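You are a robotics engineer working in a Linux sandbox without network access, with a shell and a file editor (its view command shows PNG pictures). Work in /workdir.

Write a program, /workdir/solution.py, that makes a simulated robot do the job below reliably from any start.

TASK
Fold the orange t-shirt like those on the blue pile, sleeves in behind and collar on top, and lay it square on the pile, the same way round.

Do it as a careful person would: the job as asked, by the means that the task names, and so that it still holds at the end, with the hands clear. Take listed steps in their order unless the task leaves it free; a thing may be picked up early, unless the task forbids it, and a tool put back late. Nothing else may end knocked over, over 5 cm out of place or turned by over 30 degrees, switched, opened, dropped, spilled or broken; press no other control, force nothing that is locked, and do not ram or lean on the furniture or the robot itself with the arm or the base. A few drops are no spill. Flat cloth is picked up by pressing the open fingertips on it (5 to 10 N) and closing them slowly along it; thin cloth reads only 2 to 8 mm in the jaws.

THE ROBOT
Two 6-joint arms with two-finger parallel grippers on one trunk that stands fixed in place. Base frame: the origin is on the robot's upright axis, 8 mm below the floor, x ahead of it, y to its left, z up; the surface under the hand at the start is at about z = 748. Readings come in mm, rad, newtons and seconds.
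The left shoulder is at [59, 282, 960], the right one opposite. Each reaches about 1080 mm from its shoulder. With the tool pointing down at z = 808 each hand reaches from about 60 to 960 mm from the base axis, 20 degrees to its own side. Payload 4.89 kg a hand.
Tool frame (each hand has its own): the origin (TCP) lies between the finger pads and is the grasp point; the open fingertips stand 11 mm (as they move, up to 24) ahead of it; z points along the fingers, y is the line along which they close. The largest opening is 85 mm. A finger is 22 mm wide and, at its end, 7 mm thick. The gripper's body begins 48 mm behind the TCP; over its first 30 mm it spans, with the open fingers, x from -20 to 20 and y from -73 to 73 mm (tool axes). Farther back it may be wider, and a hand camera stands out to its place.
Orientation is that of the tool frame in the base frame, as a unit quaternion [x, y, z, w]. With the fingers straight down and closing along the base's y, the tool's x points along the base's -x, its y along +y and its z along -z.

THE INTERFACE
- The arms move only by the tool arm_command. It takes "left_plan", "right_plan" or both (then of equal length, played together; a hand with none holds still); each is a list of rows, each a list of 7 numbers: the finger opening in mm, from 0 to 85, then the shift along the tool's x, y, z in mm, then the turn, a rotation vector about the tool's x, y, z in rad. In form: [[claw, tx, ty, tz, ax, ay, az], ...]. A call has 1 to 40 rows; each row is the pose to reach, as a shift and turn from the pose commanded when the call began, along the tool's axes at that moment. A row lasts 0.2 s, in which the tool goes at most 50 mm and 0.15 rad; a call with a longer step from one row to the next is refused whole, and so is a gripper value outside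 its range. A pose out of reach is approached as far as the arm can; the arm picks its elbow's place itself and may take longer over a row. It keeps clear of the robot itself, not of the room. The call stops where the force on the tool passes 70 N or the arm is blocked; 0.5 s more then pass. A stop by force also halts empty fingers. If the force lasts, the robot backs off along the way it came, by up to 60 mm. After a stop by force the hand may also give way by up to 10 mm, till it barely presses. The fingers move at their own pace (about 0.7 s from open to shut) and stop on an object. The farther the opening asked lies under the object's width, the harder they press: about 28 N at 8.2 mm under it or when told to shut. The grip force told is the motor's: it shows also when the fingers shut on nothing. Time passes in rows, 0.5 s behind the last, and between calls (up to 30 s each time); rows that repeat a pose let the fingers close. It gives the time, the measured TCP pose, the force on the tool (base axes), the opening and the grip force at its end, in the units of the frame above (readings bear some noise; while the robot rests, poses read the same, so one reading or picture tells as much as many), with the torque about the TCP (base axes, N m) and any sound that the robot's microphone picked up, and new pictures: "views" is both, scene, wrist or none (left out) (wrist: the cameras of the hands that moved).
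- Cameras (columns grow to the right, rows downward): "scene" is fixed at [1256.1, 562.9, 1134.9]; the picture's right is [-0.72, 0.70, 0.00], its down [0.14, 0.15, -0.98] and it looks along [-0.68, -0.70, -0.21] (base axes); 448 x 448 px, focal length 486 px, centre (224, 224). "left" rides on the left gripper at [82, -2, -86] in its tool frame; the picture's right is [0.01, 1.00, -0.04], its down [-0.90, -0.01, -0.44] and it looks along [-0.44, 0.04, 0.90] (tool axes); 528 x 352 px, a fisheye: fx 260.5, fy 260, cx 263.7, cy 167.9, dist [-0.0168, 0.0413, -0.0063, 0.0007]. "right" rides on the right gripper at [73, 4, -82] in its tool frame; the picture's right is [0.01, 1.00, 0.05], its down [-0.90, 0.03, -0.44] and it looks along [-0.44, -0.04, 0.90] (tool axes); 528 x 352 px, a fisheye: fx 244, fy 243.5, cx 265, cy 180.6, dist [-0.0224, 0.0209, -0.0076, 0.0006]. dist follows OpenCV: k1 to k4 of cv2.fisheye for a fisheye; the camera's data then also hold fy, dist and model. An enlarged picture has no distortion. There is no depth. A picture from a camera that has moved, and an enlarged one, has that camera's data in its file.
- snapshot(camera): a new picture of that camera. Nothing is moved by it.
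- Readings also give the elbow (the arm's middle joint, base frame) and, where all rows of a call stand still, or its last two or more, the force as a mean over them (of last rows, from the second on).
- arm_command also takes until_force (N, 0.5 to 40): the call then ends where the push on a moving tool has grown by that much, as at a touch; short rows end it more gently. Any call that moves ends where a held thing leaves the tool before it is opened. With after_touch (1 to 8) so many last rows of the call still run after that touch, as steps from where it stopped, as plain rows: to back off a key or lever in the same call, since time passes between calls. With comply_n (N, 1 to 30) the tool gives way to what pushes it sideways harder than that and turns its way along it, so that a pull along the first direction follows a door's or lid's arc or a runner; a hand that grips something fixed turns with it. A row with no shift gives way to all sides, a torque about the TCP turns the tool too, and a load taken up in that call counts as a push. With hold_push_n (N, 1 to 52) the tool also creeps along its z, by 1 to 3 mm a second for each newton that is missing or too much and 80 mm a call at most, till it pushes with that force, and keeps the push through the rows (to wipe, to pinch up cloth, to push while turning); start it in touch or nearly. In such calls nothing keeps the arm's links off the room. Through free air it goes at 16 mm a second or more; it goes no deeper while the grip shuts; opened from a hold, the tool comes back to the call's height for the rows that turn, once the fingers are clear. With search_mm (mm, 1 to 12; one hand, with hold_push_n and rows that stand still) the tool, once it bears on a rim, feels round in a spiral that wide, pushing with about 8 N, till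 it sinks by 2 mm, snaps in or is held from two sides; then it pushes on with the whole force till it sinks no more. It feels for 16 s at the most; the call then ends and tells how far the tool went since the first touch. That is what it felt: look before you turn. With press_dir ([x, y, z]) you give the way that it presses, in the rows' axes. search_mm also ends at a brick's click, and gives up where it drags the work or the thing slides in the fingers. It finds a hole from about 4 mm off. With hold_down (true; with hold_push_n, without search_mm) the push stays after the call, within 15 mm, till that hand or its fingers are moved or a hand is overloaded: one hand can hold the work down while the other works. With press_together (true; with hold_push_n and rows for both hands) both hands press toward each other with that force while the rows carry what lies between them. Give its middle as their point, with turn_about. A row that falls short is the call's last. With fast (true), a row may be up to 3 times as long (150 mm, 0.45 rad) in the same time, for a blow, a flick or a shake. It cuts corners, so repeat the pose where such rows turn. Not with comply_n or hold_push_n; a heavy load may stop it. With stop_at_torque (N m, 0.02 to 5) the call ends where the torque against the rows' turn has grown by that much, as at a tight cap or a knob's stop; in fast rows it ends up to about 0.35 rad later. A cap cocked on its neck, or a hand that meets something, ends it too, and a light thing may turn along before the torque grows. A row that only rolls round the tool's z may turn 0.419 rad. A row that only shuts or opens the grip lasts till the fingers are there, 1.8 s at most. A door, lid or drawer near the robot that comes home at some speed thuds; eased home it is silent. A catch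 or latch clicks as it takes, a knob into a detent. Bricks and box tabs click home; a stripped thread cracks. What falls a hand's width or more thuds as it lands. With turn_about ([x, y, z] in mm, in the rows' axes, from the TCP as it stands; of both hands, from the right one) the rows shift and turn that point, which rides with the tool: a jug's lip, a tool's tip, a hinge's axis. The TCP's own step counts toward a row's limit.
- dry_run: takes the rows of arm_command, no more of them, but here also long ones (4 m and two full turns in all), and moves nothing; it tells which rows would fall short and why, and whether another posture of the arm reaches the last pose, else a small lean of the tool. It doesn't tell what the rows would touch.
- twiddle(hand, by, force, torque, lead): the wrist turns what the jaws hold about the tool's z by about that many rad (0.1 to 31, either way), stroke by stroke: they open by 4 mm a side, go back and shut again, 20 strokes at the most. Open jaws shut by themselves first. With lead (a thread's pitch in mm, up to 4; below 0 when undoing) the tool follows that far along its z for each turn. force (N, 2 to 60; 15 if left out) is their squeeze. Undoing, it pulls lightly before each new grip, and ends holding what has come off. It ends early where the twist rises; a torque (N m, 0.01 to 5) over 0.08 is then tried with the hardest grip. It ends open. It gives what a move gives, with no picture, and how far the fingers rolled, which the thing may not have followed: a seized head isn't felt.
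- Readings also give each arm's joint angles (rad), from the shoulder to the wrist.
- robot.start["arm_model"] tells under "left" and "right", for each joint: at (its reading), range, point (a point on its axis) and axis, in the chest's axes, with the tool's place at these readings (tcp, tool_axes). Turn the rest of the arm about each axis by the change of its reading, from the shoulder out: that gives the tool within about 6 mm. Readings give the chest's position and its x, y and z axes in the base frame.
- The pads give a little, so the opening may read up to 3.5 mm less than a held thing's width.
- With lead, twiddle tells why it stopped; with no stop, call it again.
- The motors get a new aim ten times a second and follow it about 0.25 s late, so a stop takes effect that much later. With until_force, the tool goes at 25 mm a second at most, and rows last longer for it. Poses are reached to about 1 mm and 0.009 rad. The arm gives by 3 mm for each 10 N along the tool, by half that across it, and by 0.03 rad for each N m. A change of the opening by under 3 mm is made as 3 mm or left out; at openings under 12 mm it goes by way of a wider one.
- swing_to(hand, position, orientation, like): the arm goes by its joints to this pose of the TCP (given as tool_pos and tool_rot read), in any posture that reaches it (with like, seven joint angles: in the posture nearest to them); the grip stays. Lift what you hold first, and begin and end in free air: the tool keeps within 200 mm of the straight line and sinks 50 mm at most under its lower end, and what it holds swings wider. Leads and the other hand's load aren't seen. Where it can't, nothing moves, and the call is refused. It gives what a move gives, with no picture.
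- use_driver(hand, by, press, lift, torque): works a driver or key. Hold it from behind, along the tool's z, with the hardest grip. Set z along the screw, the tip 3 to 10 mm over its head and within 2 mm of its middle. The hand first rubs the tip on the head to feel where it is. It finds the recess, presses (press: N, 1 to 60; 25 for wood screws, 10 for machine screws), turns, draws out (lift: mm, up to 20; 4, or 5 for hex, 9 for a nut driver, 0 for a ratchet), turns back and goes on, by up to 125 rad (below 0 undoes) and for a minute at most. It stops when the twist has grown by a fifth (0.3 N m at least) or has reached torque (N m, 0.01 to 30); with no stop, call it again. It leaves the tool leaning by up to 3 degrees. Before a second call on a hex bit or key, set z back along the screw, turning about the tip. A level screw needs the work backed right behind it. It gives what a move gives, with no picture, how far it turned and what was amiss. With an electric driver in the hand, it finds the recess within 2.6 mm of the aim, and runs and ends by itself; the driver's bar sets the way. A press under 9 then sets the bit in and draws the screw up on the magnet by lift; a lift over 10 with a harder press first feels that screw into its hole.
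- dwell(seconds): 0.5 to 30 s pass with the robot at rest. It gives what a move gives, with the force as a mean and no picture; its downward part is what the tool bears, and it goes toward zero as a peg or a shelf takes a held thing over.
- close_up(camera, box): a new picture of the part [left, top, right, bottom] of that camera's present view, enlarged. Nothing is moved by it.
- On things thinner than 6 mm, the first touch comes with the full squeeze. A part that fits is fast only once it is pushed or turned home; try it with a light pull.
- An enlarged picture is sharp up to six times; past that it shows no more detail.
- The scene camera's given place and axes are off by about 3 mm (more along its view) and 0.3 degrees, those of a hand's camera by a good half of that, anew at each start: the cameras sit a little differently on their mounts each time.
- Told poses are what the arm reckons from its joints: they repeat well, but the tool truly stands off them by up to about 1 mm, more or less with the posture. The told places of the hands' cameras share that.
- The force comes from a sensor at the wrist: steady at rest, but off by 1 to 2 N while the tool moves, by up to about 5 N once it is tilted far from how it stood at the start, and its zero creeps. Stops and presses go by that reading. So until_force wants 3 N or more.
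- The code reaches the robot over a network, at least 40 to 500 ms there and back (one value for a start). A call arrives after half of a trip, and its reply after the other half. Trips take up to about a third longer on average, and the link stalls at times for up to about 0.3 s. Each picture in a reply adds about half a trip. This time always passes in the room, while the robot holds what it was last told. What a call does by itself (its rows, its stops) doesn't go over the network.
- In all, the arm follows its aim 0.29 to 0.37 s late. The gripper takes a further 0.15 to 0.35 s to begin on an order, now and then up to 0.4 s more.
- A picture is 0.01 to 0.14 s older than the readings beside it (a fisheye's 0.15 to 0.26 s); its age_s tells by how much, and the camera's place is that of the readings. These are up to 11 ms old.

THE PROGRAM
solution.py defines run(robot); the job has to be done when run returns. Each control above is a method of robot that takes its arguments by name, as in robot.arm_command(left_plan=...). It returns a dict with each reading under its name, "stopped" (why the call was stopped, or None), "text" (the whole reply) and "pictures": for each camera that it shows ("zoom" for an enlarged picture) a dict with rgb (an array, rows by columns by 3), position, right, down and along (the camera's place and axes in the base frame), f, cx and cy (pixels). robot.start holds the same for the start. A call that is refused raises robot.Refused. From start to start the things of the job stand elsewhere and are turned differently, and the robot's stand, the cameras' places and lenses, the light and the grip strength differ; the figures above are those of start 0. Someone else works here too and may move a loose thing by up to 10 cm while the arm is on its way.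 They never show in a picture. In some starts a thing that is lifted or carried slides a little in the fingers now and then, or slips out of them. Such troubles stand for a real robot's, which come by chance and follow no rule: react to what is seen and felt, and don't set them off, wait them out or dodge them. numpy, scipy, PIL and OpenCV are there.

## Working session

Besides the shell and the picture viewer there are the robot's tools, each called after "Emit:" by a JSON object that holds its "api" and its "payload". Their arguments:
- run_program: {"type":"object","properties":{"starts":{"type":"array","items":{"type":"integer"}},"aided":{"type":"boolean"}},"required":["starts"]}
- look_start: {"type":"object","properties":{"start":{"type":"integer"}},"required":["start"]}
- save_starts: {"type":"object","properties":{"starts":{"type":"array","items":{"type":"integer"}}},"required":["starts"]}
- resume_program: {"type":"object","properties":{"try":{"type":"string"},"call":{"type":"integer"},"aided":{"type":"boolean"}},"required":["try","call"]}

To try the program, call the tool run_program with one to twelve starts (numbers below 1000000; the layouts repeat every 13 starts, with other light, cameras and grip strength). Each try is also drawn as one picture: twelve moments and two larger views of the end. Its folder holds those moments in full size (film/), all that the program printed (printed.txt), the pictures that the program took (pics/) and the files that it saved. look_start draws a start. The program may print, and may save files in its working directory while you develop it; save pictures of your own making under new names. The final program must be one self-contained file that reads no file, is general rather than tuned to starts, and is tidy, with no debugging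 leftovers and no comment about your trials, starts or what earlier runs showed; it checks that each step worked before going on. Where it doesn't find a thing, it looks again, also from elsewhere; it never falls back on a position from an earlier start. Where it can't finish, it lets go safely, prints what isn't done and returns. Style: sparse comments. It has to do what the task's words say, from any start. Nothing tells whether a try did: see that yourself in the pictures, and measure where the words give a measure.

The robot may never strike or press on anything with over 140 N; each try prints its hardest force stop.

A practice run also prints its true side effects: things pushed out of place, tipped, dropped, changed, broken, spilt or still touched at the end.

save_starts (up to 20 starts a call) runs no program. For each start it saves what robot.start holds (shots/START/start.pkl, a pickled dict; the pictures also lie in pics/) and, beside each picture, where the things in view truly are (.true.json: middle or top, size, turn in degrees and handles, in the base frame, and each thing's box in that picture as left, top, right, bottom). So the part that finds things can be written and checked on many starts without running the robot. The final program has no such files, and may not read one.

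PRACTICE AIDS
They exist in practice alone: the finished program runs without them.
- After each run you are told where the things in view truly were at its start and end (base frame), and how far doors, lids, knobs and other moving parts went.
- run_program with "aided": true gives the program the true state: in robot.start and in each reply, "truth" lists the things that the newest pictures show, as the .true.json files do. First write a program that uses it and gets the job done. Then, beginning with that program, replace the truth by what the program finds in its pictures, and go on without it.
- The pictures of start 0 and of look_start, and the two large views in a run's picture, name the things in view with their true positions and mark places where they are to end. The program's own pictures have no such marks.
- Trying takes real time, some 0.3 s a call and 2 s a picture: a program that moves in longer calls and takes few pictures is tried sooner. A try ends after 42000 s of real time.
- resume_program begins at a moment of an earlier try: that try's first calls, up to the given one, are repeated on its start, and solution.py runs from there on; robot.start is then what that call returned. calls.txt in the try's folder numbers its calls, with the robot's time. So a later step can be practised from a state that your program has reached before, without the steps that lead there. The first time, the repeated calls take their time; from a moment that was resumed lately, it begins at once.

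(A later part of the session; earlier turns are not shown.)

```bash
cd /workdir && cat src/g_cloth.py
```

```text
# ---------------------------------------------------------------- handling cloth

HOVER, HANG, PINCH, JAWS, INSET = 100.0, 480.0, 0.5, 26.0, 12.0
CLIMB = ((320, 40), (200, 95), (120, 115), (70, 112), (30, 78), (8, 38), (0, 16))  # (way to go, height over the pile)


def at(spots, height, **more):
    return {**{h: Aim(xyz(p, height)) for h, p in spots.items()}, **more}


def shifted(leg, by, up=0.0):
    return {k: aim._replace(tip=aim.tip + xyz(by, up)) if k in HANDS else aim for k, aim in leg.items()}


def raised(leg, by):
    return shifted(leg, np.zeros(2), by)


def arc(start, end, height, drag=0.0):
    """The path of an edge that is turned over from start to end; in rising it draws the cloth back by drag."""
    t = np.pi * np.array([[0.31 if drag else 0.25], [0.38], [0.5], [0.62], [0.75], [0.88], [1.0]])
    span, back = end - start, drag * unit(start - end)
    bow = np.c_[start + back + span * (1 - np.cos(t)) / 2, np.maximum(height * t / np.pi, 0.41 * norm(span) * np.sin(t))]
    return np.vstack([xyz(start, PINCH), xyz(start + 0.04 * span + 0.3 * back, 0.15 * norm(span)), bow])


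class Hands:
    def __init__(self, arms, bench):
        self.arms, self.bench, self.hanging = arms, bench, False

    def approaches(self, spots, inward, opening=JAWS, dip=0.12, slack=np.pi / 2):
        """Ways to set open jaws on the spots, if possible so that they close across the cloth's edge."""
        arms, choices = self.arms, []
        for h, p in spots.items():
            ahead = arms.ahead(h, p)
            choices.append([])
            for square in bearing(inward[h]) + np.array([0.5, -0.5]) * np.pi:
                aims = [(Aim(xyz(p, PINCH), ahead + wrap(square + off - ahead), opening, None, dip * inward[h]), off)
                        for off in np.linspace(-slack, slack, 9)]
                choices[-1].append(min(aims, key=lambda item: arms.cost(h, item[0]) + 2 * item[1] ** 2)[0])
        idle = {h: arms.rest(h) for h in HANDS if h not in spots}
        return [[{**{h: Aim(xyz(a.tip, HOVER), a.yaw, opening) for h, a in zip(spots, aims)}, **idle},
                 {h: a._replace(tip=xyz(a.tip, 28.0)) for h, a in zip(spots, aims)},
                 {**dict(zip(spots, aims)), "step": 7}] for aims in itertools.product(*choices)]

    def touch(self, hand):
        """Lowers the hand till it bears on the cloth, and tells the height."""
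        now = self.arms.now(hand)
        self.arms.move({**{h: self.arms.now(h) for h in HANDS}, hand: now._replace(tip=xyz(now.tip, -4.0 - now.claw / 8))},
                       step=4.0, until_force=3.5, tolerance=30)
        return self.arms.now(hand).tip[2]

    def pinch(self, legs):
        """Plays the approach with which the legs begin, and shuts the jaws. False if one is empty."""
        arms, hands = self.arms, [h for h in HANDS if h in legs[1]]
        arms.move(*legs[:3], then=legs[3:])
        arms.move({h: arms.now(h)._replace(claw=0.0 if h in hands else None) for h in HANDS}, tolerance=30)
        return all(arms.holds(h) for h in hands)

    def check(self, hands):
        for h in hands:
            if not self.arms.holds(h):
                raise Setback(f"the {h} hand holds no cloth")

    def let_go(self, wipes, opening=JAWS):
        """Opens, and strokes the pinched edge flat along the wipes."""
        arms = self.arms
        tips = {h: arms.now(h).tip for h in wipes}
        arms.move({h: arms.now(h)._replace(claw=opening if h in wipes else None) for h in HANDS}, tolerance=30)
        ends = {h: tips[h] + xyz(wipes[h], 0.0) for h in wipes}
        arms.move({**{h: Aim(p) for h, p in ends.items()}, "step": 10}, {h: Aim(p + 90 * UP) for h, p in ends.items()},
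                  tolerance=30)

    def reach(self, tracks):
        """The reach that is to spare when each hand takes one of the two tracks."""
        return max(min(self.arms.spare(h, t).min() for h, t in zip(hands, tracks)) for hands in (HANDS, HANDS[::-1]))

    def plan_fold(self, paths, **pinch):
        """The legs that pinch where the two paths begin and follow them."""
        ways = []
        for hands in (HANDS, HANDS[::-1]):
            tracks = dict(zip(hands, paths))
            if min(self.arms.spare(h, path).min() for h, path in tracks.items()) > 0:
                spots = {h: path[0, :2] for h, path in tracks.items()}
                carry = [{**{h: Aim(p) for h, p in zip(hands, points)}, "step": 22} for points in zip(*paths)]
                inward = {h: unit((path[-1] - path[-3])[:2]) for h, path in tracks.items()}
                ways += [down + carry[1:] for down in self.approaches(spots, inward, **pinch)]
        return self.arms.easiest(ways)

    def fold(self, legs, wipe, drift=lambda: np.zeros(2)):
        """Plays a planned fold, following the drift of the cloth below. False if it had to be taken back."""
        arms = self.arms
        onward = {h: unit((legs[-1][h].tip - legs[-3][h].tip)[:2]) for h in HANDS}
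        if not self.pinch(legs):
            self.let_go({h: 0 * onward[h] for h in HANDS})
            return False
        arms.move(*legs[3:7], then=legs[7:])
        if not all(arms.holds(h) for h in HANDS):
            arms.move(legs[4], legs[3], raised(legs[2], 10.0))
            self.let_go({h: -wipe * onward[h] for h in HANDS})
            return False
        shift = drift()
        if shift @ onward["left"] > 5 and arms.plan([shifted(leg, shift) for leg in legs[7:]])[1] > 3:
            arms.move(shifted(legs[4], -(shift @ onward["left"] + 5) * onward["left"]), legs[6], then=legs[7:])
            shift = drift()
        arms.move(*(shifted(leg, k * shift) for k, leg in zip((0.5, 0.9, 1, 1), legs[7:])), tolerance=30)
        self.let_go({h: wipe * onward[h] for h in HANDS})
        return True

    def plan_slide(self, spots, before, after, opening=JAWS):
        """Ways to press open fingertips on the spots and slide the cloth from one frame to the other."""
        turn = after.angle - before.angle
        frames = [Frame(before.origin + k * (after.origin - before.origin), before.angle + k * turn)
                  for k in np.linspace(0, 1, 2 + int(abs(turn) / 0.25))[1:]]
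        across = {h: towards(self.arms.ahead(h, p) + (np.pi - turn) / 2) for h, p in spots.items()}
        return [down + [{**{h: Aim(xyz(f.place(before.own(p)), PINCH), down[0][h].yaw + f.angle - before.angle)
                            for h, p in spots.items()}, "step": 18} for f in frames]
                for down in self.approaches(spots, across, opening, dip=0.0)]

    def slide(self, legs, thickness=0.0):
        arms = self.arms
        hands = [h for h in HANDS if h in legs[1]]
        arms.move(legs[0], raised(legs[1], thickness), then=legs[2:])
        heights = {h: self.touch(h) - 2.0 for h in hands}
        arms.move(*({**leg, **{h: leg[h]._replace(tip=xyz(leg[h].tip, heights[h])) for h in hands}} for leg in legs[2:]),
                  {h: Aim(xyz(legs[-1][h].tip, HOVER + 20)) for h in hands})

    def abreast(self, u, height, width, **more):
        """Both hands astride the lane; u may differ between them."""
        u = np.broadcast_to(u, 2)
        half = np.sqrt(width ** 2 - (u[0] - u[1]) ** 2) / 2
        return at({h: [u[k], self.bench.lane + SIDE[h] * half] for k, h in enumerate(HANDS)}, height, **more)

    def plan_hold(self, grips, inward):
        """The legs that pinch the two grips and hang the shirt up by them."""
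        line = grips["left"] - grips["right"]
        turn = wrap(np.pi / 2 - bearing(line))
        top = self.abreast(40.0, HANG, max(norm(line) - 30, 150.0), step=36)
        return self.arms.easiest([down + [{**top, **{h: top[h]._replace(yaw=down[0][h].yaw + turn) for h in HANDS}}]
                                  for down in self.approaches(grips, inward)])

    def hold_up(self, legs, widest):
        """Lifts the shirt and draws it taut between the hands; tells how far apart they are to stay."""
        arms = self.arms
        self.pinch(legs)
        self.check(HANDS)
        self.hanging = True
        arms.move(*legs[3:])
        self.check(HANDS)
        apart = self.abreast(40.0, HANG, widest, step=3)
        slack = arms.move({**apart, **{h: apart[h]._replace(lean=arms.now(h).lean) for h in HANDS}},
                          until_force=3.5, tolerance=40)
        width = norm(arms.now("left").tip - arms.now("right").tip) - (0 if slack else 14)
        arms.move(self.abreast(30.0, HANG, width))
        self.check(HANDS)
        return width

    def lay_out(self, width, goal):
        """Draws the hanging shirt over the bench's edge, which smooths it, till the hands are at u = goal."""
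        arms, lane = self.arms, self.bench.lane
        us = np.arange(goal, 100.0, -5.0)
        far = np.array([us[np.argmax(arms.spare(h, np.c_[us, 0 * us + lane + SIDE[h] * width / 2]) > 22)] for h in HANDS])
        far = np.minimum(far, far.min() + np.clip(2 * (goal - far.min() - 140), 0, 0.4 * width))
        arms.move(self.abreast(-80.0, HANG - 60, width), self.abreast(-80.0, 100.0, width),
                  self.abreast(50.0, 40.0, width, step=30), self.abreast(far.min() - 20, 30.0, width, step=30),
                  self.abreast(far, 12.0, width, step=20))
        self.check(HANDS)
        self.hanging = False
        long = HANDS[int(arms.spare("right", [goal, lane]) > arms.spare("left", [goal, lane]))]
        rest, overhangs = goal - far.mean(), goal - far.mean() > 150
        wipe = np.array([16.0, 0.0])
        self.let_go({h: wipe for h in ([long] if overhangs else HANDS)})
        if rest > 30:
            spot = np.array([far.mean() - 45, lane])
            idle = {} if overhangs else {OTHER[long]: arms.rest(OTHER[long])}
            arms.move({long: Aim(xyz(spot, HOVER), arms.ahead(long, spot), 50.0), **idle}, at({long: spot}, 30.0))
            height = self.touch(long) - 2.0
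            arms.move({long: arms.now(long)._replace(tip=xyz(spot, height))})
            if overhangs:
                self.let_go({OTHER[long]: wipe})
            arms.move({**at({long: spot + [rest, 0]}, height, step=20)}, at({long: spot + [rest, 0]}, HOVER))

    def pulls(self, sight):
        """Pulls of one hand that keep the shirt on free bench: the spot pressed, and its frame afterwards."""
        rim = sight.outline[::8]
        spread = norm(sight.cloth - sight.middle).mean() ** 2
        room = min(8.0, self.bench.grid.sample(self.bench.room, rim).min())
        for spot in (sight.snap(p, 35.0) for p in sight.outline[::22]):
            for off in (0.0, -0.3, 0.3, -0.6, 0.6) if spot[0] > 25 else ():
                way, angle = turned(unit(spot - sight.middle), off), 0.0
                for length in range(25, 200, 25):
                    arm = turned(spot - sight.middle, angle)
                    angle += 25 * left_of(arm) @ way / (spread + arm @ arm)
                    after = Frame(spot + length * way, angle)
                    moved = after.place(rim - spot)
                    if (self.bench.grid.sample(self.bench.room, moved).min() >= room and after.origin[0] > 25
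                            and -20 < moved[:, 0].min() and moved[:, 0].max() < 570):
                        yield spot, after, 0.1 * length + 15 * abs(off)

    def bring(self, sight, frame, lack, works=lambda frame: True):
        """Pulls the shirt along the bench to where its frame lacks least and, if possible, the next step works."""
        arms, options = self.arms, []
        for spot, after, effort in self.pulls(sight):
            hand = max(HANDS, key=lambda h: arms.spare(h, [spot, after.origin]).min())
            if arms.spare(hand, [spot, after.origin]).min() > 20:
                moved = Frame(after.place(frame.origin - spot), frame.angle + after.angle, frame.scale)
                options.append((lack(moved) + effort, moved, ({hand: spot}, Frame(spot, 0.0), after)))
        options = sorted(options, key=lambda option: option[0])[:30]
        for _, _, pull in itertools.chain((option for option in options if works(option[1])), options):
            legs = arms.easiest(self.plan_slide(*pull, 50.0))
            if legs:
                return self.slide(legs)
        raise Setback("the shirt cannot be pulled into reach")

    def swivel(self, sight, angle):
        """Turns the spread shirt on the bench under both hands, as much of the angle as one stroke allows."""
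        before = Frame(sight.middle, 0.0)
        rim = [sight.snap(sight.middle + 150 * towards(a), 45.0) for a in np.arange(12) * np.pi / 6]
        for most in (1.1, 0.8, 0.5):
            after = Frame(np.array([235.0, self.bench.lane]), np.clip(angle, -most, most))
            pairs = [(rim[k], rim[(k + n) % 12]) for k in range(12) for n in (4, 6, 8)]
            pairs = [dict(zip(HANDS, pair)) for pair in sorted(pairs, key=lambda pair: -norm(pair[0] - pair[1]))]
            for spots in pairs:
                if all(self.arms.spare(h, [p, after.place(before.own(p))]).min() > 25 for h, p in spots.items()):
                    legs = self.arms.easiest(self.plan_slide(spots, before, after))
                    if legs:
                        return self.slide(legs)
        raise Setback("the shirt cannot be turned")

    def stack(self, packet, grip, goal):
        """Draws the folded shirt up on the pile by its side: steeply, so that it does not push the pile along."""
        arms, pile = self.arms, self.bench.pile
        side = np.sign(packet.own(grip)[1])
        inward, back = (-side * left_of(towards(angle)) for angle in (packet.angle, pile.angle))
        climb = [xyz(goal + d * back, pile.height + z) for d, z in CLIMB if d < (grip - goal) @ back]
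        legs = arms.easiest([down + [{h: Aim(p, down[0][h].yaw + wrap(pile.angle - packet.angle)), "step": 16} for p in climb]
                             for h in HANDS for down in self.approaches({h: grip}, {h: inward}, 46.0, 0.28, 0.0)])
        if legs is None:
            raise Setback("no hand can take the folded shirt to the pile")
        hand = next(h for h in HANDS if h in legs[1])
        self.pinch(legs)
        self.check([hand])
        arms.move(*legs[3:-5], then=legs[-5:])
        self.check([hand])
        arms.move(*legs[-5:])
        self.let_go({hand: -12 * back}, 40.0)

    def put_down(self):
        """Lays what the hands still hold along the front of the bench, and lets go."""
        arms, lane = self.arms, self.bench.lane
        tips = {h: arms.now(h).tip for h in HANDS}
        holding = [h for h in HANDS if arms.holds(h)]
        if self.hanging and len(holding) == 1:
            h, = holding
            arms.move({k: Aim(xyz(tips[k], HANG if k == h else max(tips[k][2], 250.0))) for k in HANDS}, tolerance=40)
            arms.move({**at({h: [130, lane]}, 560.0), OTHER[h]: arms.rest(OTHER[h])},
                      *(at({h: [130, lane + SIDE[h] * v]}, z, step=30) for v, z in ((-190, 540), (220, 90), (250, 15))),
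                      tolerance=40)
        elif self.hanging and holding:
            width = norm(tips["left"] - tips["right"])
            arms.move(self.abreast(40.0, HANG, width), self.abreast(150.0, 20.0, width), tolerance=40)
        self.hanging = False
        low = [h for h in HANDS if arms.claw[h] == 0 or arms.now(h).tip[2] < 60]
        if low:
            self.let_go({h: np.zeros(2) for h in low}, 40.0)
```

```bash
cd /workdir && cat src/a_geo.py src/b_kin.py src/c_arms.py
```

```text
"""Spreads the crumpled orange t-shirt face down, folds it and lays it on the blue pile."""
import itertools
from collections import namedtuple

import cv2
import numpy as np
from scipy import ndimage
from scipy.spatial import cKDTree
from scipy.spatial.transform import Rotation as Rot

HANDS = ("left", "right")
OTHER = {"left": "right", "right": "left"}
SIDE = {"left": 1.0, "right": -1.0}
UP = np.array([0.0, 0.0, 1.0])


class Setback(Exception):
    """A step did not work; the job goes on from a fresh look."""


def norm(v):
    return np.linalg.norm(v, axis=-1)


def unit(v):
    v = np.asarray(v, float)
    return v / (norm(v)[..., None] + 1e-9)


def towards(angle):
    return np.stack([np.cos(angle), np.sin(angle)], -1)


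def bearing(v):
    return np.arctan2(v[..., 1], v[..., 0])


def left_of(v):
    return np.stack([-v[..., 1], v[..., 0]], -1)


def wrap(angle, period=2 * np.pi):
    return (angle + period / 2) % period - period / 2


def turned(v, angle):
    return v * np.cos(angle) + left_of(v) * np.sin(angle)


def xyz(p, z):
    p = np.asarray(p, float)
    return np.concatenate([p[..., :2], np.broadcast_to(z, p.shape[:-1])[..., None]], -1)


def project(pic, points):
    d = np.asarray(points, float) - pic["position"]
    x, y, z = d @ pic["right"], d @ pic["down"], d @ pic["along"]
    if pic.get("model") == "fisheye":
        r = np.hypot(x, y) + 1e-9
        t = np.arctan2(r, z)
        scale = t * np.polyval([*pic["dist"][::-1], 1.0], t * t) / r
    else:
        scale = 1 / np.maximum(z, 1e-3)
    return np.stack([pic["cx"] + pic["f"] * x * scale,
                     pic["cy"] + pic.get("fy", pic["f"]) * y * scale], -1)


# ---------------------------------------------------------------- arms

BASE = {h: np.array([60.0, 420.0 * SIDE[h], 960.0]) for h in HANDS}
UPPER_ARM, FOREARM, OFFSET, WRIST, TOOL, FINGER = 425.0, 392.0, 138.0, 100.0, 242.0, 23.5
# Balls round the fingers (3), camera, gripper (2), wrist (3), forearm (3), elbow (2), upper arm.
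RADII = np.array([16, 24, 24, 26, 42, 44, 62, 62, 62, 50, 50, 50, 70, 75, 60.0])


def heading(hand, p):
    """The direction of the arm's plane when its wrist stands over p."""
    d = np.asarray(p, float)[..., :2] - BASE[hand][:2]
    return bearing(d) + SIDE[hand] * np.arcsin(np.minimum(1.0, OFFSET / norm(d)))


def orient(yaw, lean):
    """Fingers down, the camera looking along yaw, then leaned so that they point toward lean."""
    lean = np.asarray(lean, float)
    return Rot.from_rotvec(xyz(-left_of(lean), 0.0)) * Rot.from_euler("z", yaw) * Rot.from_quat([0, 1, 0, 0])


def tip_to_tcp(axes):
    """From the place where the shut fingertips would touch a table to the TCP."""
    x, y, z = axes[..., 0], axes[..., 1], axes[..., 2]
    corner = xyz(8.0 * x * np.tanh(x[..., 2:] / 0.2), 11.0 * abs(x[..., 2]) + 4.0 * abs(y[..., 2]))
    return corner - FINGER * z


def arm_shape(hand, tcp, axes):
    """The balls' middles, and by how many mm the pose lies outside the arm's easy range."""
    x, y, z = axes[..., 0], axes[..., 1], axes[..., 2]
    wrist = tcp - TOOL * z
    angle = heading(hand, wrist)
    ahead, across = xyz(towards(angle), 0.0), xyz(left_of(towards(angle)), 0.0)
    bend = np.cross(z, across)
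    knuckle = wrist - WRIST * unit(bend)
    out = SIDE[hand] * across
    shoulder = BASE[hand] - OFFSET * out
    span = knuckle - shoulder
    length, forward = norm(span), (span * ahead).sum(-1)
    rise = np.arctan2(span[..., 2], forward) + np.arccos(
        np.clip((UPPER_ARM ** 2 + length ** 2 - FOREARM ** 2) / (2 * UPPER_ARM * length), -1, 1))
    elbow = shoulder + UPPER_ARM * (np.cos(rise)[..., None] * ahead + np.sin(rise)[..., None] * UP)
    a, b = knuckle + 127 * out, elbow + 130 * out
    balls = np.stack([tcp + 7 * z, tcp - 45 * z + 30 * y, tcp - 45 * z - 30 * y, tcp + 84 * x - 96 * z,
                      tcp - 90 * z, tcp - 160 * z, wrist, knuckle, a,
                      *(a + k * (b - a) for k in (0.25, 0.5, 0.75)), b, elbow, (elbow + shoulder) / 2], -2)
    roll = np.arctan2((x * across).sum(-1), (y * across).sum(-1))
    excess = [length - 806, 300 - length, 170 - forward, 200 * (0.45 - norm(bend)), 100 * (abs(roll) - 2.85)]
    return balls, np.maximum(excess, 0).sum(0)


Aim = namedtuple("Aim", "tip yaw claw lean dip", defaults=(None,) * 5)
LEANS = np.array(list(itertools.product((-0.2, 0, 0.14, 0.27, 0.39, 0.5, 0.6, 0.7, 0.9, 1.15),
                                        (-0.45, -0.2, 0, 0.2, 0.45))))
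PINCH_LEANS = np.array(list(itertools.product(np.linspace(-0.72, 0.72, 13), (-0.07, 0, 0.07, 0.14))))


class Arms:
    """Moves the fingertips in the bench's frame and picks leans that keep the arms clear.

    A leg maps a hand to its Aim; it may also give "step" (mm a row) or "rows" (at least so many).
    An Aim with a dip is a pinch: its jaws roll only as far as that lean, which lowers the outer finger.
    """

    def __init__(self, robot, bench):
        self.robot, self.bench, self.reply = robot, bench, robot.start
        self.claw = {h: float(np.clip(self.opening(h), 0, 85)) for h in HANDS}
        self.sent = {h: self.measured(h) for h in HANDS}
        self.bias = dict.fromkeys(HANDS, 0.0)

    def opening(self, hand):
        return self.reply[hand + "_opening"]

    def holds(self, hand):
        return self.claw[hand] == 0 and self.opening(hand) > 0.6

    def force(self, hand):
        return np.array(self.reply[hand + "_ft_force"], float)

    def measured(self, hand):
        return np.array(self.reply[hand + "_tool_pos"], float), Rot.from_quat(self.reply[hand + "_tool_rot"])

    def now(self, hand):
        tcp, rot = self.sent[hand]
        axes = rot.as_matrix()
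        lean = unit(axes[:2, 2]) * np.arccos(np.clip(-axes[2, 2], -1, 1))
        tip = tcp - tip_to_tcp(axes) - self.bias[hand] * UP
        ahead = heading(hand, tip)
        yaw = ahead + wrap(-(orient(ahead, lean).inv() * rot).as_rotvec()[2])
        return Aim(self.bench.local(tip), yaw - self.bench.angle, self.claw[hand], turned(lean, -self.bench.angle))

    def pose(self, hand, tip, yaw, lean):
        rot = orient(yaw + self.bench.angle, turned(np.asarray(lean, float), self.bench.angle))
        return self.bench.world(tip) + self.bias[hand] * UP + tip_to_tcp(rot.as_matrix()), rot

    def ahead(self, hand, p):
        return heading(hand, self.bench.world(xyz(p, 0.0))) - self.bench.angle

    def spare(self, hand, p):
        """How much farther than p the hand could reach on the bench."""
        return 1045.0 - norm((self.bench.world(xyz(p, 0.0)) - BASE[hand])[..., :2])

    def shape(self, hand, tip, yaw, lean):
        tcp, rot = self.pose(hand, tip, yaw, lean)
        balls, excess = arm_shape(hand, tcp, rot.as_matrix())
        balls = self.bench.local(balls)
        return balls, excess + self.bench.intrusion(balls[..., 1:, :], RADII[1:])

    def postures(self, hand, aim):
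        """The leans that serve the aim, each with the arm's balls, its fault and its effort."""
        effort = 0.0
        if aim.lean is not None:
            lean = np.array([aim.lean], float)
        elif aim.dip is None:
            lean = turned(LEANS, self.ahead(hand, aim.tip))
        else:
            roll = aim.dip @ left_of(towards(aim.yaw))
            lean = turned(PINCH_LEANS * [1, np.copysign(1, roll)] + [0, roll], aim.yaw)
            effort = 60 * PINCH_LEANS[:, 1] ** 2
        return lean, *self.shape(hand, aim.tip, aim.yaw, lean), effort + norm(lean) ** 2 * (1.0 if aim.tip[2] < 70 else 0.3)

    def cost(self, hand, aim):
        _, _, fault, effort = self.postures(hand, aim)
        return (2.0 * fault + effort).min()

    def waypoints(self, legs, at):
        points = []
        for leg in legs:
            goal = {}
            for h in HANDS:
                aim = leg.get(h, Aim())
                goal[h] = Aim(*(a if b is None else b for a, b in zip(at[h][:3], aim)), *aim[3:])
            count = max(1, *(int(np.ceil(max(norm(goal[h].tip - at[h].tip) / 135,
                                             abs(goal[h].yaw - at[h].yaw) / 0.7))) for h in HANDS))
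            for k in np.arange(1, count + 1) / count:
                points.append({**leg, **{h: Aim(at[h].tip + k * (goal[h].tip - at[h].tip),
                                                at[h].yaw + k * (goal[h].yaw - at[h].yaw), goal[h].claw,
                                                *goal[h][3:] if k == 1 else ()) for h in HANDS}})
            at = points[-1]
        return points

    def plan(self, legs, start=None):
        """The waypoints with their leans, the worst fault (mm) that remains on the way, and its cost."""
        start = start or {h: self.now(h) for h in HANDS}
        points = self.waypoints(legs, start)
        before, leans = start, [[np.array([start[h].lean], float) for h in HANDS]]
        total, steps, faults = np.zeros((1, 1)), [], []
        for point in points:
            options, balls, excess, effort, change = [], [], [], [], []
            for h, earlier in zip(HANDS, leans[-1]):
                lean, shape, fault, strain = self.postures(h, point[h])
                way = norm(point[h].tip - before[h].tip) + 0.3 * norm(point[OTHER[h]].tip - before[OTHER[h]].tip)
                options.append(lean)
                balls.append(shape.reshape(-1, 3).astype(np.float32))
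                excess.append(fault)
                effort.append(strain)
                change.append(norm(earlier[:, None] - lean) ** 2 * 150 / (way + 3))
            fault = excess[0][:, None] + excess[1] + self.overlap(*balls)
            first = total[:, None, :] + change[0][:, :, None]
            second = first.min(0)[:, :, None] + change[1][None]
            total = second.min(1) + effort[0][:, None] + effort[1] + 2.0 * fault
            steps.append((first.argmin(0), second.argmin(1)))
            faults.append(fault)
            leans.append(options)
            before = point
        i, j = np.unravel_index(total.argmin(), total.shape)
        worst = 0.0
        for point, options, fault, (first, second) in list(zip(points, leans[1:], faults, steps))[::-1]:
            worst = max(worst, fault[i, j])
            for h, lean in zip(HANDS, (options[0][i], options[1][j])):
                point[h] = point[h]._replace(lean=lean)
            j = second[i, j]
            i = first[i, j]
        return [start] + points, worst, total.min()

    @staticmethod
    def overlap(a, b):
        n = len(RADII)
        apart = np.sqrt(np.maximum((a * a).sum(1)[:, None] + (b * b).sum(1) - 2 * a @ b.T, 0))
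        gap = (apart.reshape(len(a), -1, n) - RADII.astype(np.float32)).min(2)
        return np.maximum(-5 - (gap.reshape(-1, n, gap.shape[1]) - RADII[:, None]).min(1), 0)

    def easiest(self, ways):
        """Of several lists of legs, the one that suits the arms best, or None if none is clear."""
        scored = [(cost, legs) for legs in ways for _, fault, cost in [self.plan(legs)] if fault < 6]
        return min(scored, key=lambda item: item[0])[1] if scored else None

    def rest(self, hand):
        """A place where an idle hand is out of the other's way."""
        for x, y in ((420, 470), (420, 400), (420, 330), (480, 280)):
            tip = xyz(self.bench.local(np.array([x, y * SIDE[hand], 0.0])), 330.0)
            if self.shape(hand, tip, self.ahead(hand, tip), [0.0, 0.0])[1] == 0:
                break
        return Aim(tip, self.ahead(hand, tip))

    def move(self, *legs, then=(), step=45.0, tolerance=12.0, **options):
        """Goes along the legs, leaning so that those of then can follow."""
        points, fault, _ = self.plan([*legs, *({**leg, "later": True} for leg in then)])
        if fault > tolerance:
            raise Setback(f"the arms have no clear way, by {fault:.0f} mm")
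        points, rows = [point for point in points if "later" not in point], []
            count = b.get("rows", 1)
            for h in HANDS:
                (p, r), (q, s) = (self.pose(h, e[h].tip, e[h].yaw, e[h].lean) for e in (a, b))
                count = max(count, norm(b[h].tip - a[h].tip) / b.get("step", step), norm(q - p) / 46.5,
                            (r.inv() * s).magnitude() / 0.135)
            count = int(np.ceil(count - 1e-6))
            for k in np.arange(1, count + 1) / count:
                rows.append({h: (*self.pose(h, *(a[h][i] + k * (b[h][i] - a[h][i]) for i in (0, 1, 3))), b[h].claw)
                             for h in HANDS})
        for first in range(0, len(rows), 40):
            if not self.send(rows[first:first + 40], options):
                return False
        return True

    def send(self, rows, options):
        """Plays the rows. False where a touch that was asked for ended them."""
        plans = {}
        for h in HANDS:
            origin, back = self.sent[h][0], self.sent[h][1].inv()
            plan = np.array([[c, *back.apply(p - origin), *(back * r).as_rotvec()] for p, r, c in (row[h] for row in rows)])
            if np.abs(plan - [self.claw[h], 0, 0, 0, 0, 0, 0]).max() > 1e-3 or (h == "right" and not plans):
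                plans[h + "_plan"] = plan.tolist()
        self.reply = self.robot.arm_command(**plans, **options)
        why = self.reply["stopped"] or ("a pose is out of reach" if "out of reach" in self.reply["text"] else "")
        for h in HANDS:
            (p, r, claw), (q, s) = rows[-1][h], self.measured(h)
            if why:
                self.sent[h] = (q, s)
                shut = 0 in (self.claw[h], *(row[h][2] for row in rows)) and self.opening(h) < 14
                self.claw[h] = 0.0 if shut else float(np.clip(self.opening(h), 0, 85))
            else:
                pull = 0.5 if h + "_plan" in plans and self.bench.local(q)[2] > 60 and not self.holds(h) else 0.0
                self.sent[h] = (p + pull * (q - p), r * Rot.from_rotvec(pull * (r.inv() * s).as_rotvec()))
                self.claw[h] = claw
        if why and not ("until_force" in options and "as much as was asked" in why):
            raise Setback(why)
        return not why
```

```bash
cd /workdir && cat src/d_see.py src/e_shirt.py
```

```text
# ---------------------------------------------------------------- seeing

class Grid:
    """A raster over the bench: rows run away from the front edge (u), columns to the left (v)."""

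    def __init__(self, low, high, cell):
        self.low, self.cell = np.array(low, float), cell
        self.points = np.stack(np.meshgrid(*(np.arange(a, b, cell) for a, b in zip(low, high)), indexing="ij"), -1)
        self.shape = self.points.shape[:2]

    def sample(self, image, points, order=1):
        index = (np.asarray(points)[..., :2] - self.low) / self.cell
        values = ndimage.map_coordinates(image, index.reshape(-1, 2).T, order=order, mode="nearest")
        return values.reshape(index.shape[:-1])

    def depth(self, mask):
        """The distance inside the mask's outline, negative outside."""
        inside, outside = (cv2.distanceTransform(m.astype(np.uint8), cv2.DIST_L2, 5) for m in (mask, ~mask))
        return (np.minimum(inside, 1e3) - np.minimum(outside, 1e3)) * self.cell

    def outline(self, mask):
        """Points round the mask, 3 mm apart, counterclockwise."""
        loops = cv2.findContours(mask.astype(np.uint8), cv2.RETR_EXTERNAL, cv2.CHAIN_APPROX_NONE)[0]
        loop = max(loops, key=cv2.contourArea)[:, 0, ::-1] * self.cell + self.low
        return resample(ndimage.gaussian_filter1d(loop, 1.5, axis=0, mode="wrap"), 3.0)


def resample(loop, spacing):
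    if (left_of(loop) * np.roll(loop, -1, 0)).sum() < 0:
        loop = loop[::-1]
    loop = np.vstack([loop, loop[:1]])
    way = np.r_[0, np.cumsum(norm(np.diff(loop, axis=0)))]
    at = np.linspace(0, way[-1], max(8, int(way[-1] / spacing)), endpoint=False)
    return np.stack([np.interp(at, way, c) for c in loop.T], -1)


def blur(image, sigma):
    return cv2.GaussianBlur(image.astype(np.float32), (0, 0), sigma)


def warmth(rgb):
    return (rgb[..., 0] - rgb[..., 2]) / (rgb[..., 0] + rgb[..., 2] + 12.0)


def largest(mask):
    labels, count = ndimage.label(mask)
    if not count:
        return mask
    return ndimage.binary_fill_holes(labels == 1 + np.bincount(labels.ravel())[1:].argmax())


def patch(tint, seen, cell, share):
    """The largest patch whose tint stands out from the bench's."""
    ground = np.median(tint[seen])
    level = blur(np.where(seen, tint, ground), 22 / cell)
    core = largest(level > (ground + 2 * level.max()) / 3)
    away = ndimage.distance_transform_edt(~core) * cell
    around = seen & (away < 90) & (tint < (ground + level.max()) / 2)
    if level.max() < ground + 0.1 or not around.any():
        return np.zeros_like(seen)
    ground = np.median(tint[around])
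    mask = seen & (tint > ground + share * (np.median(tint[core]) - ground))
    mask = ndimage.binary_opening(mask, iterations=2)
    return largest(ndimage.binary_propagation(core & mask, mask=mask))


class Bench:
    """The bench's frame (u from its front edge inward, v to the left, height over it) and what stands on it."""

    def __init__(self):
        self.origin, self.angle = np.array([0.0, 0.0, 748.0]), 0.0
        self.grid = Grid((-200, -760), (640, 760), 2.0)
        self.clutter = np.zeros(self.grid.shape, bool)
        self.pile = self.end = None
        self.skyline = {}
        self.room, self.lane = None, 0.0

    def world(self, p):
        p = np.asarray(p, float)
        return xyz(turned(p[..., :2], self.angle), p[..., 2]) + self.origin

    def local(self, p):
        p = p - self.origin
        return xyz(turned(p[..., :2], -self.angle), p[..., 2])

    def from_above(self, pic, grid, height):
        """The picture laid on a level plane, and where the hand's own fingers leave that plane in view."""
        points = self.world(xyz(grid.points, height))
        px = project(pic, points).astype(np.float32)
        rows, columns = pic["rgb"].shape[:2]
        ray = points - pic["position"]
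        seen = ((px > 1) & (px < [columns - 2, rows - 2])).all(-1) & (unit(ray) @ pic["along"] > 0.5)
        eye, ray = (pic["position"] - pic["tcp"]) @ pic["axes"], ray @ pic["axes"]
        _, y, z = np.moveaxis(eye + ray * (13 - eye[0]) / np.minimum(ray[..., :1], -1e-3), -1, 0)
        seen &= (z > 27 - pic["opening"] / 9) | (abs(y) > pic["opening"] / 2 + 20 + np.maximum(-5 - z, 0))
        return cv2.remap(pic["rgb"], px[..., 0], px[..., 1], cv2.INTER_LINEAR).astype(np.float32), seen

    def map_obstacles(self):
        grid = self.grid
        labels, count = ndimage.label(self.clutter)
        tall = np.r_[0, np.minimum(np.sqrt(np.bincount(labels.ravel())[1:]) * grid.cell * 0.8, 100)][labels]
        tall[self.pile.inside(grid.points) > -5] = self.pile.height
        self.room = -grid.depth(tall > 0)
        u, v = grid.points[:, 0, 0], grid.points[0, :, 1]
        self.lane = v[np.where(abs(v) < 130, self.room[(u > 0) & (u < 420)].min(0), -1e3).argmax()]
        for radius in np.unique(RADII):
            disc = cv2.getStructuringElement(cv2.MORPH_ELLIPSE, (int(0.8 * radius) | 1,) * 2)
            self.skyline[radius] = cv2.dilate(tall.astype(np.uint8), disc)

    def intrusion(self, balls, radii):
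        """How deep the balls reach into the bench, the things on it, or the space beyond the pile."""
        u, v, z = np.moveaxis(balls, -1, 0)
        floor = np.zeros_like(z)
        if self.skyline:
            floor = np.stack([self.grid.sample(self.skyline[r], balls[..., k, :], 0) for k, r in enumerate(radii)], -1)
        depth = np.minimum(floor + 10.0 + radii - z, u + radii + 10)
        if self.end:
            depth = np.maximum(depth, np.minimum(np.sign(self.end) * (v - self.end) + radii, u + radii + 80))
        return np.maximum(depth.max(-1), 0)


def find_edge(views, grid):
    """The bench's front edge, a long line between warm floor and grey top: its normal's angle and offset."""
    spots, slopes = [], []
    for rgb, seen in views:
        slope = -np.stack(np.gradient(blur(warmth(rgb), 1.5)), -1)
        size, way = norm(slope), unit(slope) * grid.cell
        crest = (size > 0.012) & ndimage.binary_erosion(seen, iterations=6)
        for k in (1, -1):
            crest &= size >= grid.sample(size, grid.points + k * way)
        spots.append(grid.points[crest])
        slopes.append(unit(slope[crest]))
    spots, slopes = np.vstack(spots), np.vstack(slopes)
    best = (0, 0.0, 0.0)
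    for angle in np.arange(-1.2, 1.2, 0.01):
        votes, bins = np.histogram(spots[slopes @ towards(angle) > 0.95] @ towards(angle), np.arange(-100, 1100, 4))
        votes = np.convolve(votes, [1, 1, 1], "same")
        best = max(best, (votes.max(), angle, bins[votes.argmax()] + 2.0))
    votes, angle, offset = best
    if votes * grid.cell < 400:
        return None
    for band in (12, 7):
        line = spots[(abs(spots @ towards(angle) - offset) < band) & (slopes @ towards(angle) > 0.9)]
        angle += wrap(bearing(np.linalg.eigh(np.cov(line.T))[1][:, 0]) - angle, np.pi)
        offset = line.mean(0) @ towards(angle)
    return angle, offset


def find_clutter(rgb, region, cell):
    light = np.log(blur(rgb, 1.2) + 30)
    sharp = np.sqrt(sum(g ** 2 for g in np.gradient(light, axis=(0, 1)))).max(-1)
    mask = ndimage.binary_fill_holes(ndimage.binary_closing((sharp > 0.05) & region, iterations=3))
    labels, _ = ndimage.label(mask)
    return mask & (np.bincount(labels.ravel())[labels] * cell ** 2 > 700)


class Oblong(namedtuple("Oblong", "middle angle size height")):
    """A folded shirt: angle points to its collar, size is (length, width)."""

    def own(self, points):
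        return turned(points - self.middle, -self.angle)

    def place(self, points):
        return turned(np.asarray(points, float), self.angle) + self.middle

    def inside(self, points):
        return (self.size / 2 - abs(self.own(points))).min(-1)


def fit_oblong(outline, height):
    """Squares up on the straight sides; the collar is the end with the notch."""
    sides = unit(np.roll(outline, -6, 0) - np.roll(outline, 6, 0))
    angle = np.angle(np.exp(4j * bearing(sides)).sum()) / 4
    for _ in range(3):
        off = wrap(bearing(sides) - angle, np.pi / 2)
        angle += off[abs(off) < max(0.15, np.median(abs(off)))].mean()

    def notch(a):
        p = turned(outline, -a)
        p = p - (p.max(0) + p.min(0)) / 2
        return p[:, 0].max() - p[(p[:, 0] > 0) & (abs(p[:, 1]) < 20), 0].mean()

    angle = wrap(max(angle + np.arange(4) * np.pi / 2, key=notch))
    p = turned(outline, -angle)
    return Oblong(turned((p.max(0) + p.min(0)) / 2, angle), angle, np.ptp(p, axis=0), height)


# ---------------------------------------------------------------- the shirt

# Half the outline of a flat t-shirt: (toward the collar, to the side) from between the collar's tips.
LENGTH, BODY = 438.0, 158.0
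PROFILE = np.array([(-13, 0), (-12, 30), (0, 49), (-46, 135), (-112, 235), (-188, 197), (-176, BODY), (-LENGTH, BODY)])
PATTERN = resample(np.vstack([PROFILE, PROFILE[:0:-1] * [1, -1]]), 3.0)
HEM, WAIST = PATTERN[:, 0] < 2 - LENGTH, PATTERN[:, 0] < -240
SHOULDERS = (PATTERN[:, 0] > -60) & (abs(PATTERN[:, 1]) > 55)
TRUNK = np.array([(a, b) for a in np.linspace(25 - LENGTH, -65, 12) for b in (-132, -66, 0, 66, 132)])


def normals(loop, reach=3):
    return -left_of(unit(np.roll(loop, -reach, 0) - np.roll(loop, reach, 0)))


def filled(grid, loop):
    corners = np.round((loop - grid.low) / grid.cell)[:, ::-1].astype(np.int32)
    return cv2.fillPoly(np.zeros(grid.shape, np.uint8), [corners], 1) > 0


def cloth_mask(rgb, seen):
    """The orange patch in a raster of 1 mm, with its washed-out highlights."""
    tint = blur(warmth(rgb), 1.2)
    core = patch(tint, seen, 1.0, 0.5)
    away = ndimage.distance_transform_edt(~core)
    bare = seen & (away > 14)
    if not core.any() or not bare.any():
        return core
    usual = np.median(tint[bare & (away < 60)])
    bare &= abs(tint - usual) < 0.12
    washed = seen & (blur(rgb[..., 0], 1.2) > 249) & (tint > 1.3 * max(usual, 0) + 0.012) & (away < 120)
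    tint -= (blur(tint * bare, 25) + 1e-3 * usual) / (blur(bare, 25) + 1e-3)
    faint = seen & (tint > 0.06) & (away < 40)
    mask = faint & (tint > 0.45 * ndimage.maximum_filter(tint * seen, 11))
    glare = ndimage.binary_opening(ndimage.binary_erosion(faint, iterations=2) & ~core, iterations=2)
    glare = ndimage.binary_dilation(glare & (rgb[..., 0] > np.median(rgb[core][:, 0])), iterations=2)
    washed = ndimage.binary_opening(washed, iterations=5)
    mask = ndimage.binary_opening(ndimage.binary_closing(mask | core | glare | washed, iterations=4), iterations=2)
    return largest(blur(ndimage.binary_propagation(core, mask=mask), 2) > 0.5)


class Frame(namedtuple("Frame", "origin angle scale", defaults=(1.0,))):
    def own(self, points):
        return turned(points - self.origin, -self.angle) / self.scale

    def place(self, points):
        return turned(np.asarray(points, float) * self.scale, self.angle) + self.origin


class Sight:
    """The shirt's silhouette on the bench."""

    def __init__(self, grid, mask, views=()):
        self.grid, self.mask, self.views, self.depth = grid, mask, views, grid.depth(mask)
        self.outline = grid.outline(mask)
        self.normals = normals(self.outline)
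        self.cut = self.outline[:, 0] < 11
        self.tree = cKDTree(np.c_[self.outline, 22 * self.normals][~self.cut])
        self.cloth = grid.points[::8, ::8][mask[::8, ::8]]
        self.middle, self.area = self.cloth.mean(0), mask.sum() * grid.cell ** 2

    def inside(self, points):
        return self.grid.sample(self.depth, points)

    def snap(self, point, inset):
        """The nearest place that lies so far inside the outline."""
        ring = self.grid.points[abs(self.depth - min(inset, self.depth.max())) < 0.8]
        return ring[norm(ring - point).argmin()]

    def nearest(self, frame, points, facing):
        """For points of a pattern, how far the like-facing outline is, and where."""
        apart, index = self.tree.query(np.c_[frame.place(points), 22 * turned(facing, frame.angle)])
        return apart, self.tree.data[index, :2]

    def align(self, frame, points, facing, slacks=(20, 14, 10, 8, 7, 7), resize=False):
        for slack in slacks:
            apart, seen = self.nearest(frame, points, facing)
            placed, way = frame.place(points), turned(facing, frame.angle)
            pivot = placed.mean(0)
            arm = (placed - pivot) / 100
            terms = np.c_[way, (left_of(arm) * way).sum(1), (arm * way).sum(1) * resize]
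            weighted = terms.T / (1 + (apart / slack) ** 2) ** 2
            du, dv, turn, grow = np.linalg.solve(weighted @ terms + np.eye(4), weighted @ ((seen - placed) * way).sum(1))
            origin = pivot + [du, dv] + turned(frame.origin - pivot, turn / 100) * (1 + grow / 100)
            frame = Frame(origin, wrap(frame.angle + turn / 100), frame.scale * (1 + grow / 100))
        return frame

    def fit(self, pattern):
        """Where the pattern shares the most outline with the silhouette."""
        facing, sheet = normals(pattern), Grid((-700, -500), (300, 500), 5.0)
        beyond = -sheet.depth(filled(sheet, pattern))
        seen, seen_facing = self.outline[~self.cut][::3], self.normals[~self.cut][::3]
        guesses = []
        for angle in np.radians(np.arange(0, 360, 6)):
            i, j = np.nonzero(seen_facing @ turned(facing[::3], angle).T > 0.95)
            origins = seen[i] - turned(pattern[::3], angle)[j]
            votes, us, vs = np.histogram2d(*origins.T, bins=[np.arange(c - 700, c + 700, 10) for c in self.middle])
            votes = blur(votes, 1.0)
            for k, m in np.argwhere((votes == ndimage.maximum_filter(votes, 7)) & (votes > 0.7 * votes.max())):
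                guesses.append((votes[k, m], us[k] + 5, vs[m] + 5, angle))

        def merit(frame):
            shared = 3 * np.exp(-(self.nearest(frame, pattern, facing)[0] / 10) ** 2).sum()
            return shared - self.area * np.clip(sheet.sample(beyond, frame.own(self.cloth)) / 20, 0, 1).mean() / 60

        frames = [self.align(Frame(np.array([u, v]), angle), pattern[::2], facing[::2])
                  for _, u, v, angle in sorted(guesses)[-40:]]
        return max(frames, key=merit)

    def match(self, frame, part=slice(None)):
        """The share of that part of the flat shirt's outline which the silhouette follows."""
        points, facing = PATTERN[part], normals(PATTERN)[part]
        return np.mean(self.nearest(self.align(frame, points, facing), points, facing)[0] < 12)

    def extent(self, frame, start, way):
        """How far the cloth reaches along a line in the frame."""
        steps = np.arange(300.0)
        return np.argmax(self.inside(frame.place(np.array(start) + steps[:, None] * np.array(way))) < 0) - 0.5

    def hem(self, frame):
        """The middle of the hem's edge, in the frame."""
        a = 90 - LENGTH - np.median([self.extent(frame, (90 - LENGTH, b), (-1, 0)) for b in range(-60, 61, 20)])
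        left, right = (np.median([self.extent(frame, (a + k, 0), (0, side)) for k in (30, 45, 60)]) for side in (1, -1))
        return np.array([a, (left - right) / 2])

    def neckline(self, frame):
        """How plainly a front neckline shows below the collar: the step in brightness that runs all round it."""
        fan = towards(np.pi + np.linspace(-1.25, 1.25, 36))[:, None] * np.arange(14.0, 70.0)[:, None]
        points = frame.place(fan + [-30, 0])
        steps = []
        for rgb, _ in self.views:
            light = blur(np.log(self.grid.sample(rgb[..., 1], points) + 10), 1.0)
            rise = (light[:, 4:] - light[:, :-4]) * (self.inside(points) > 5)[:, 4:]
            steps.append(np.percentile(abs(rise).max(1), 30))
        return np.mean(steps)

    def tips(self):
        """The two ends of the silhouette, the one farther from the bench's edge first."""
        apart = norm(self.outline[:, None] - self.outline)
        ends = self.outline[list(np.unravel_index(apart.argmax(), apart.shape))]
        return ends[np.argsort(-ends[:, 0])]
```

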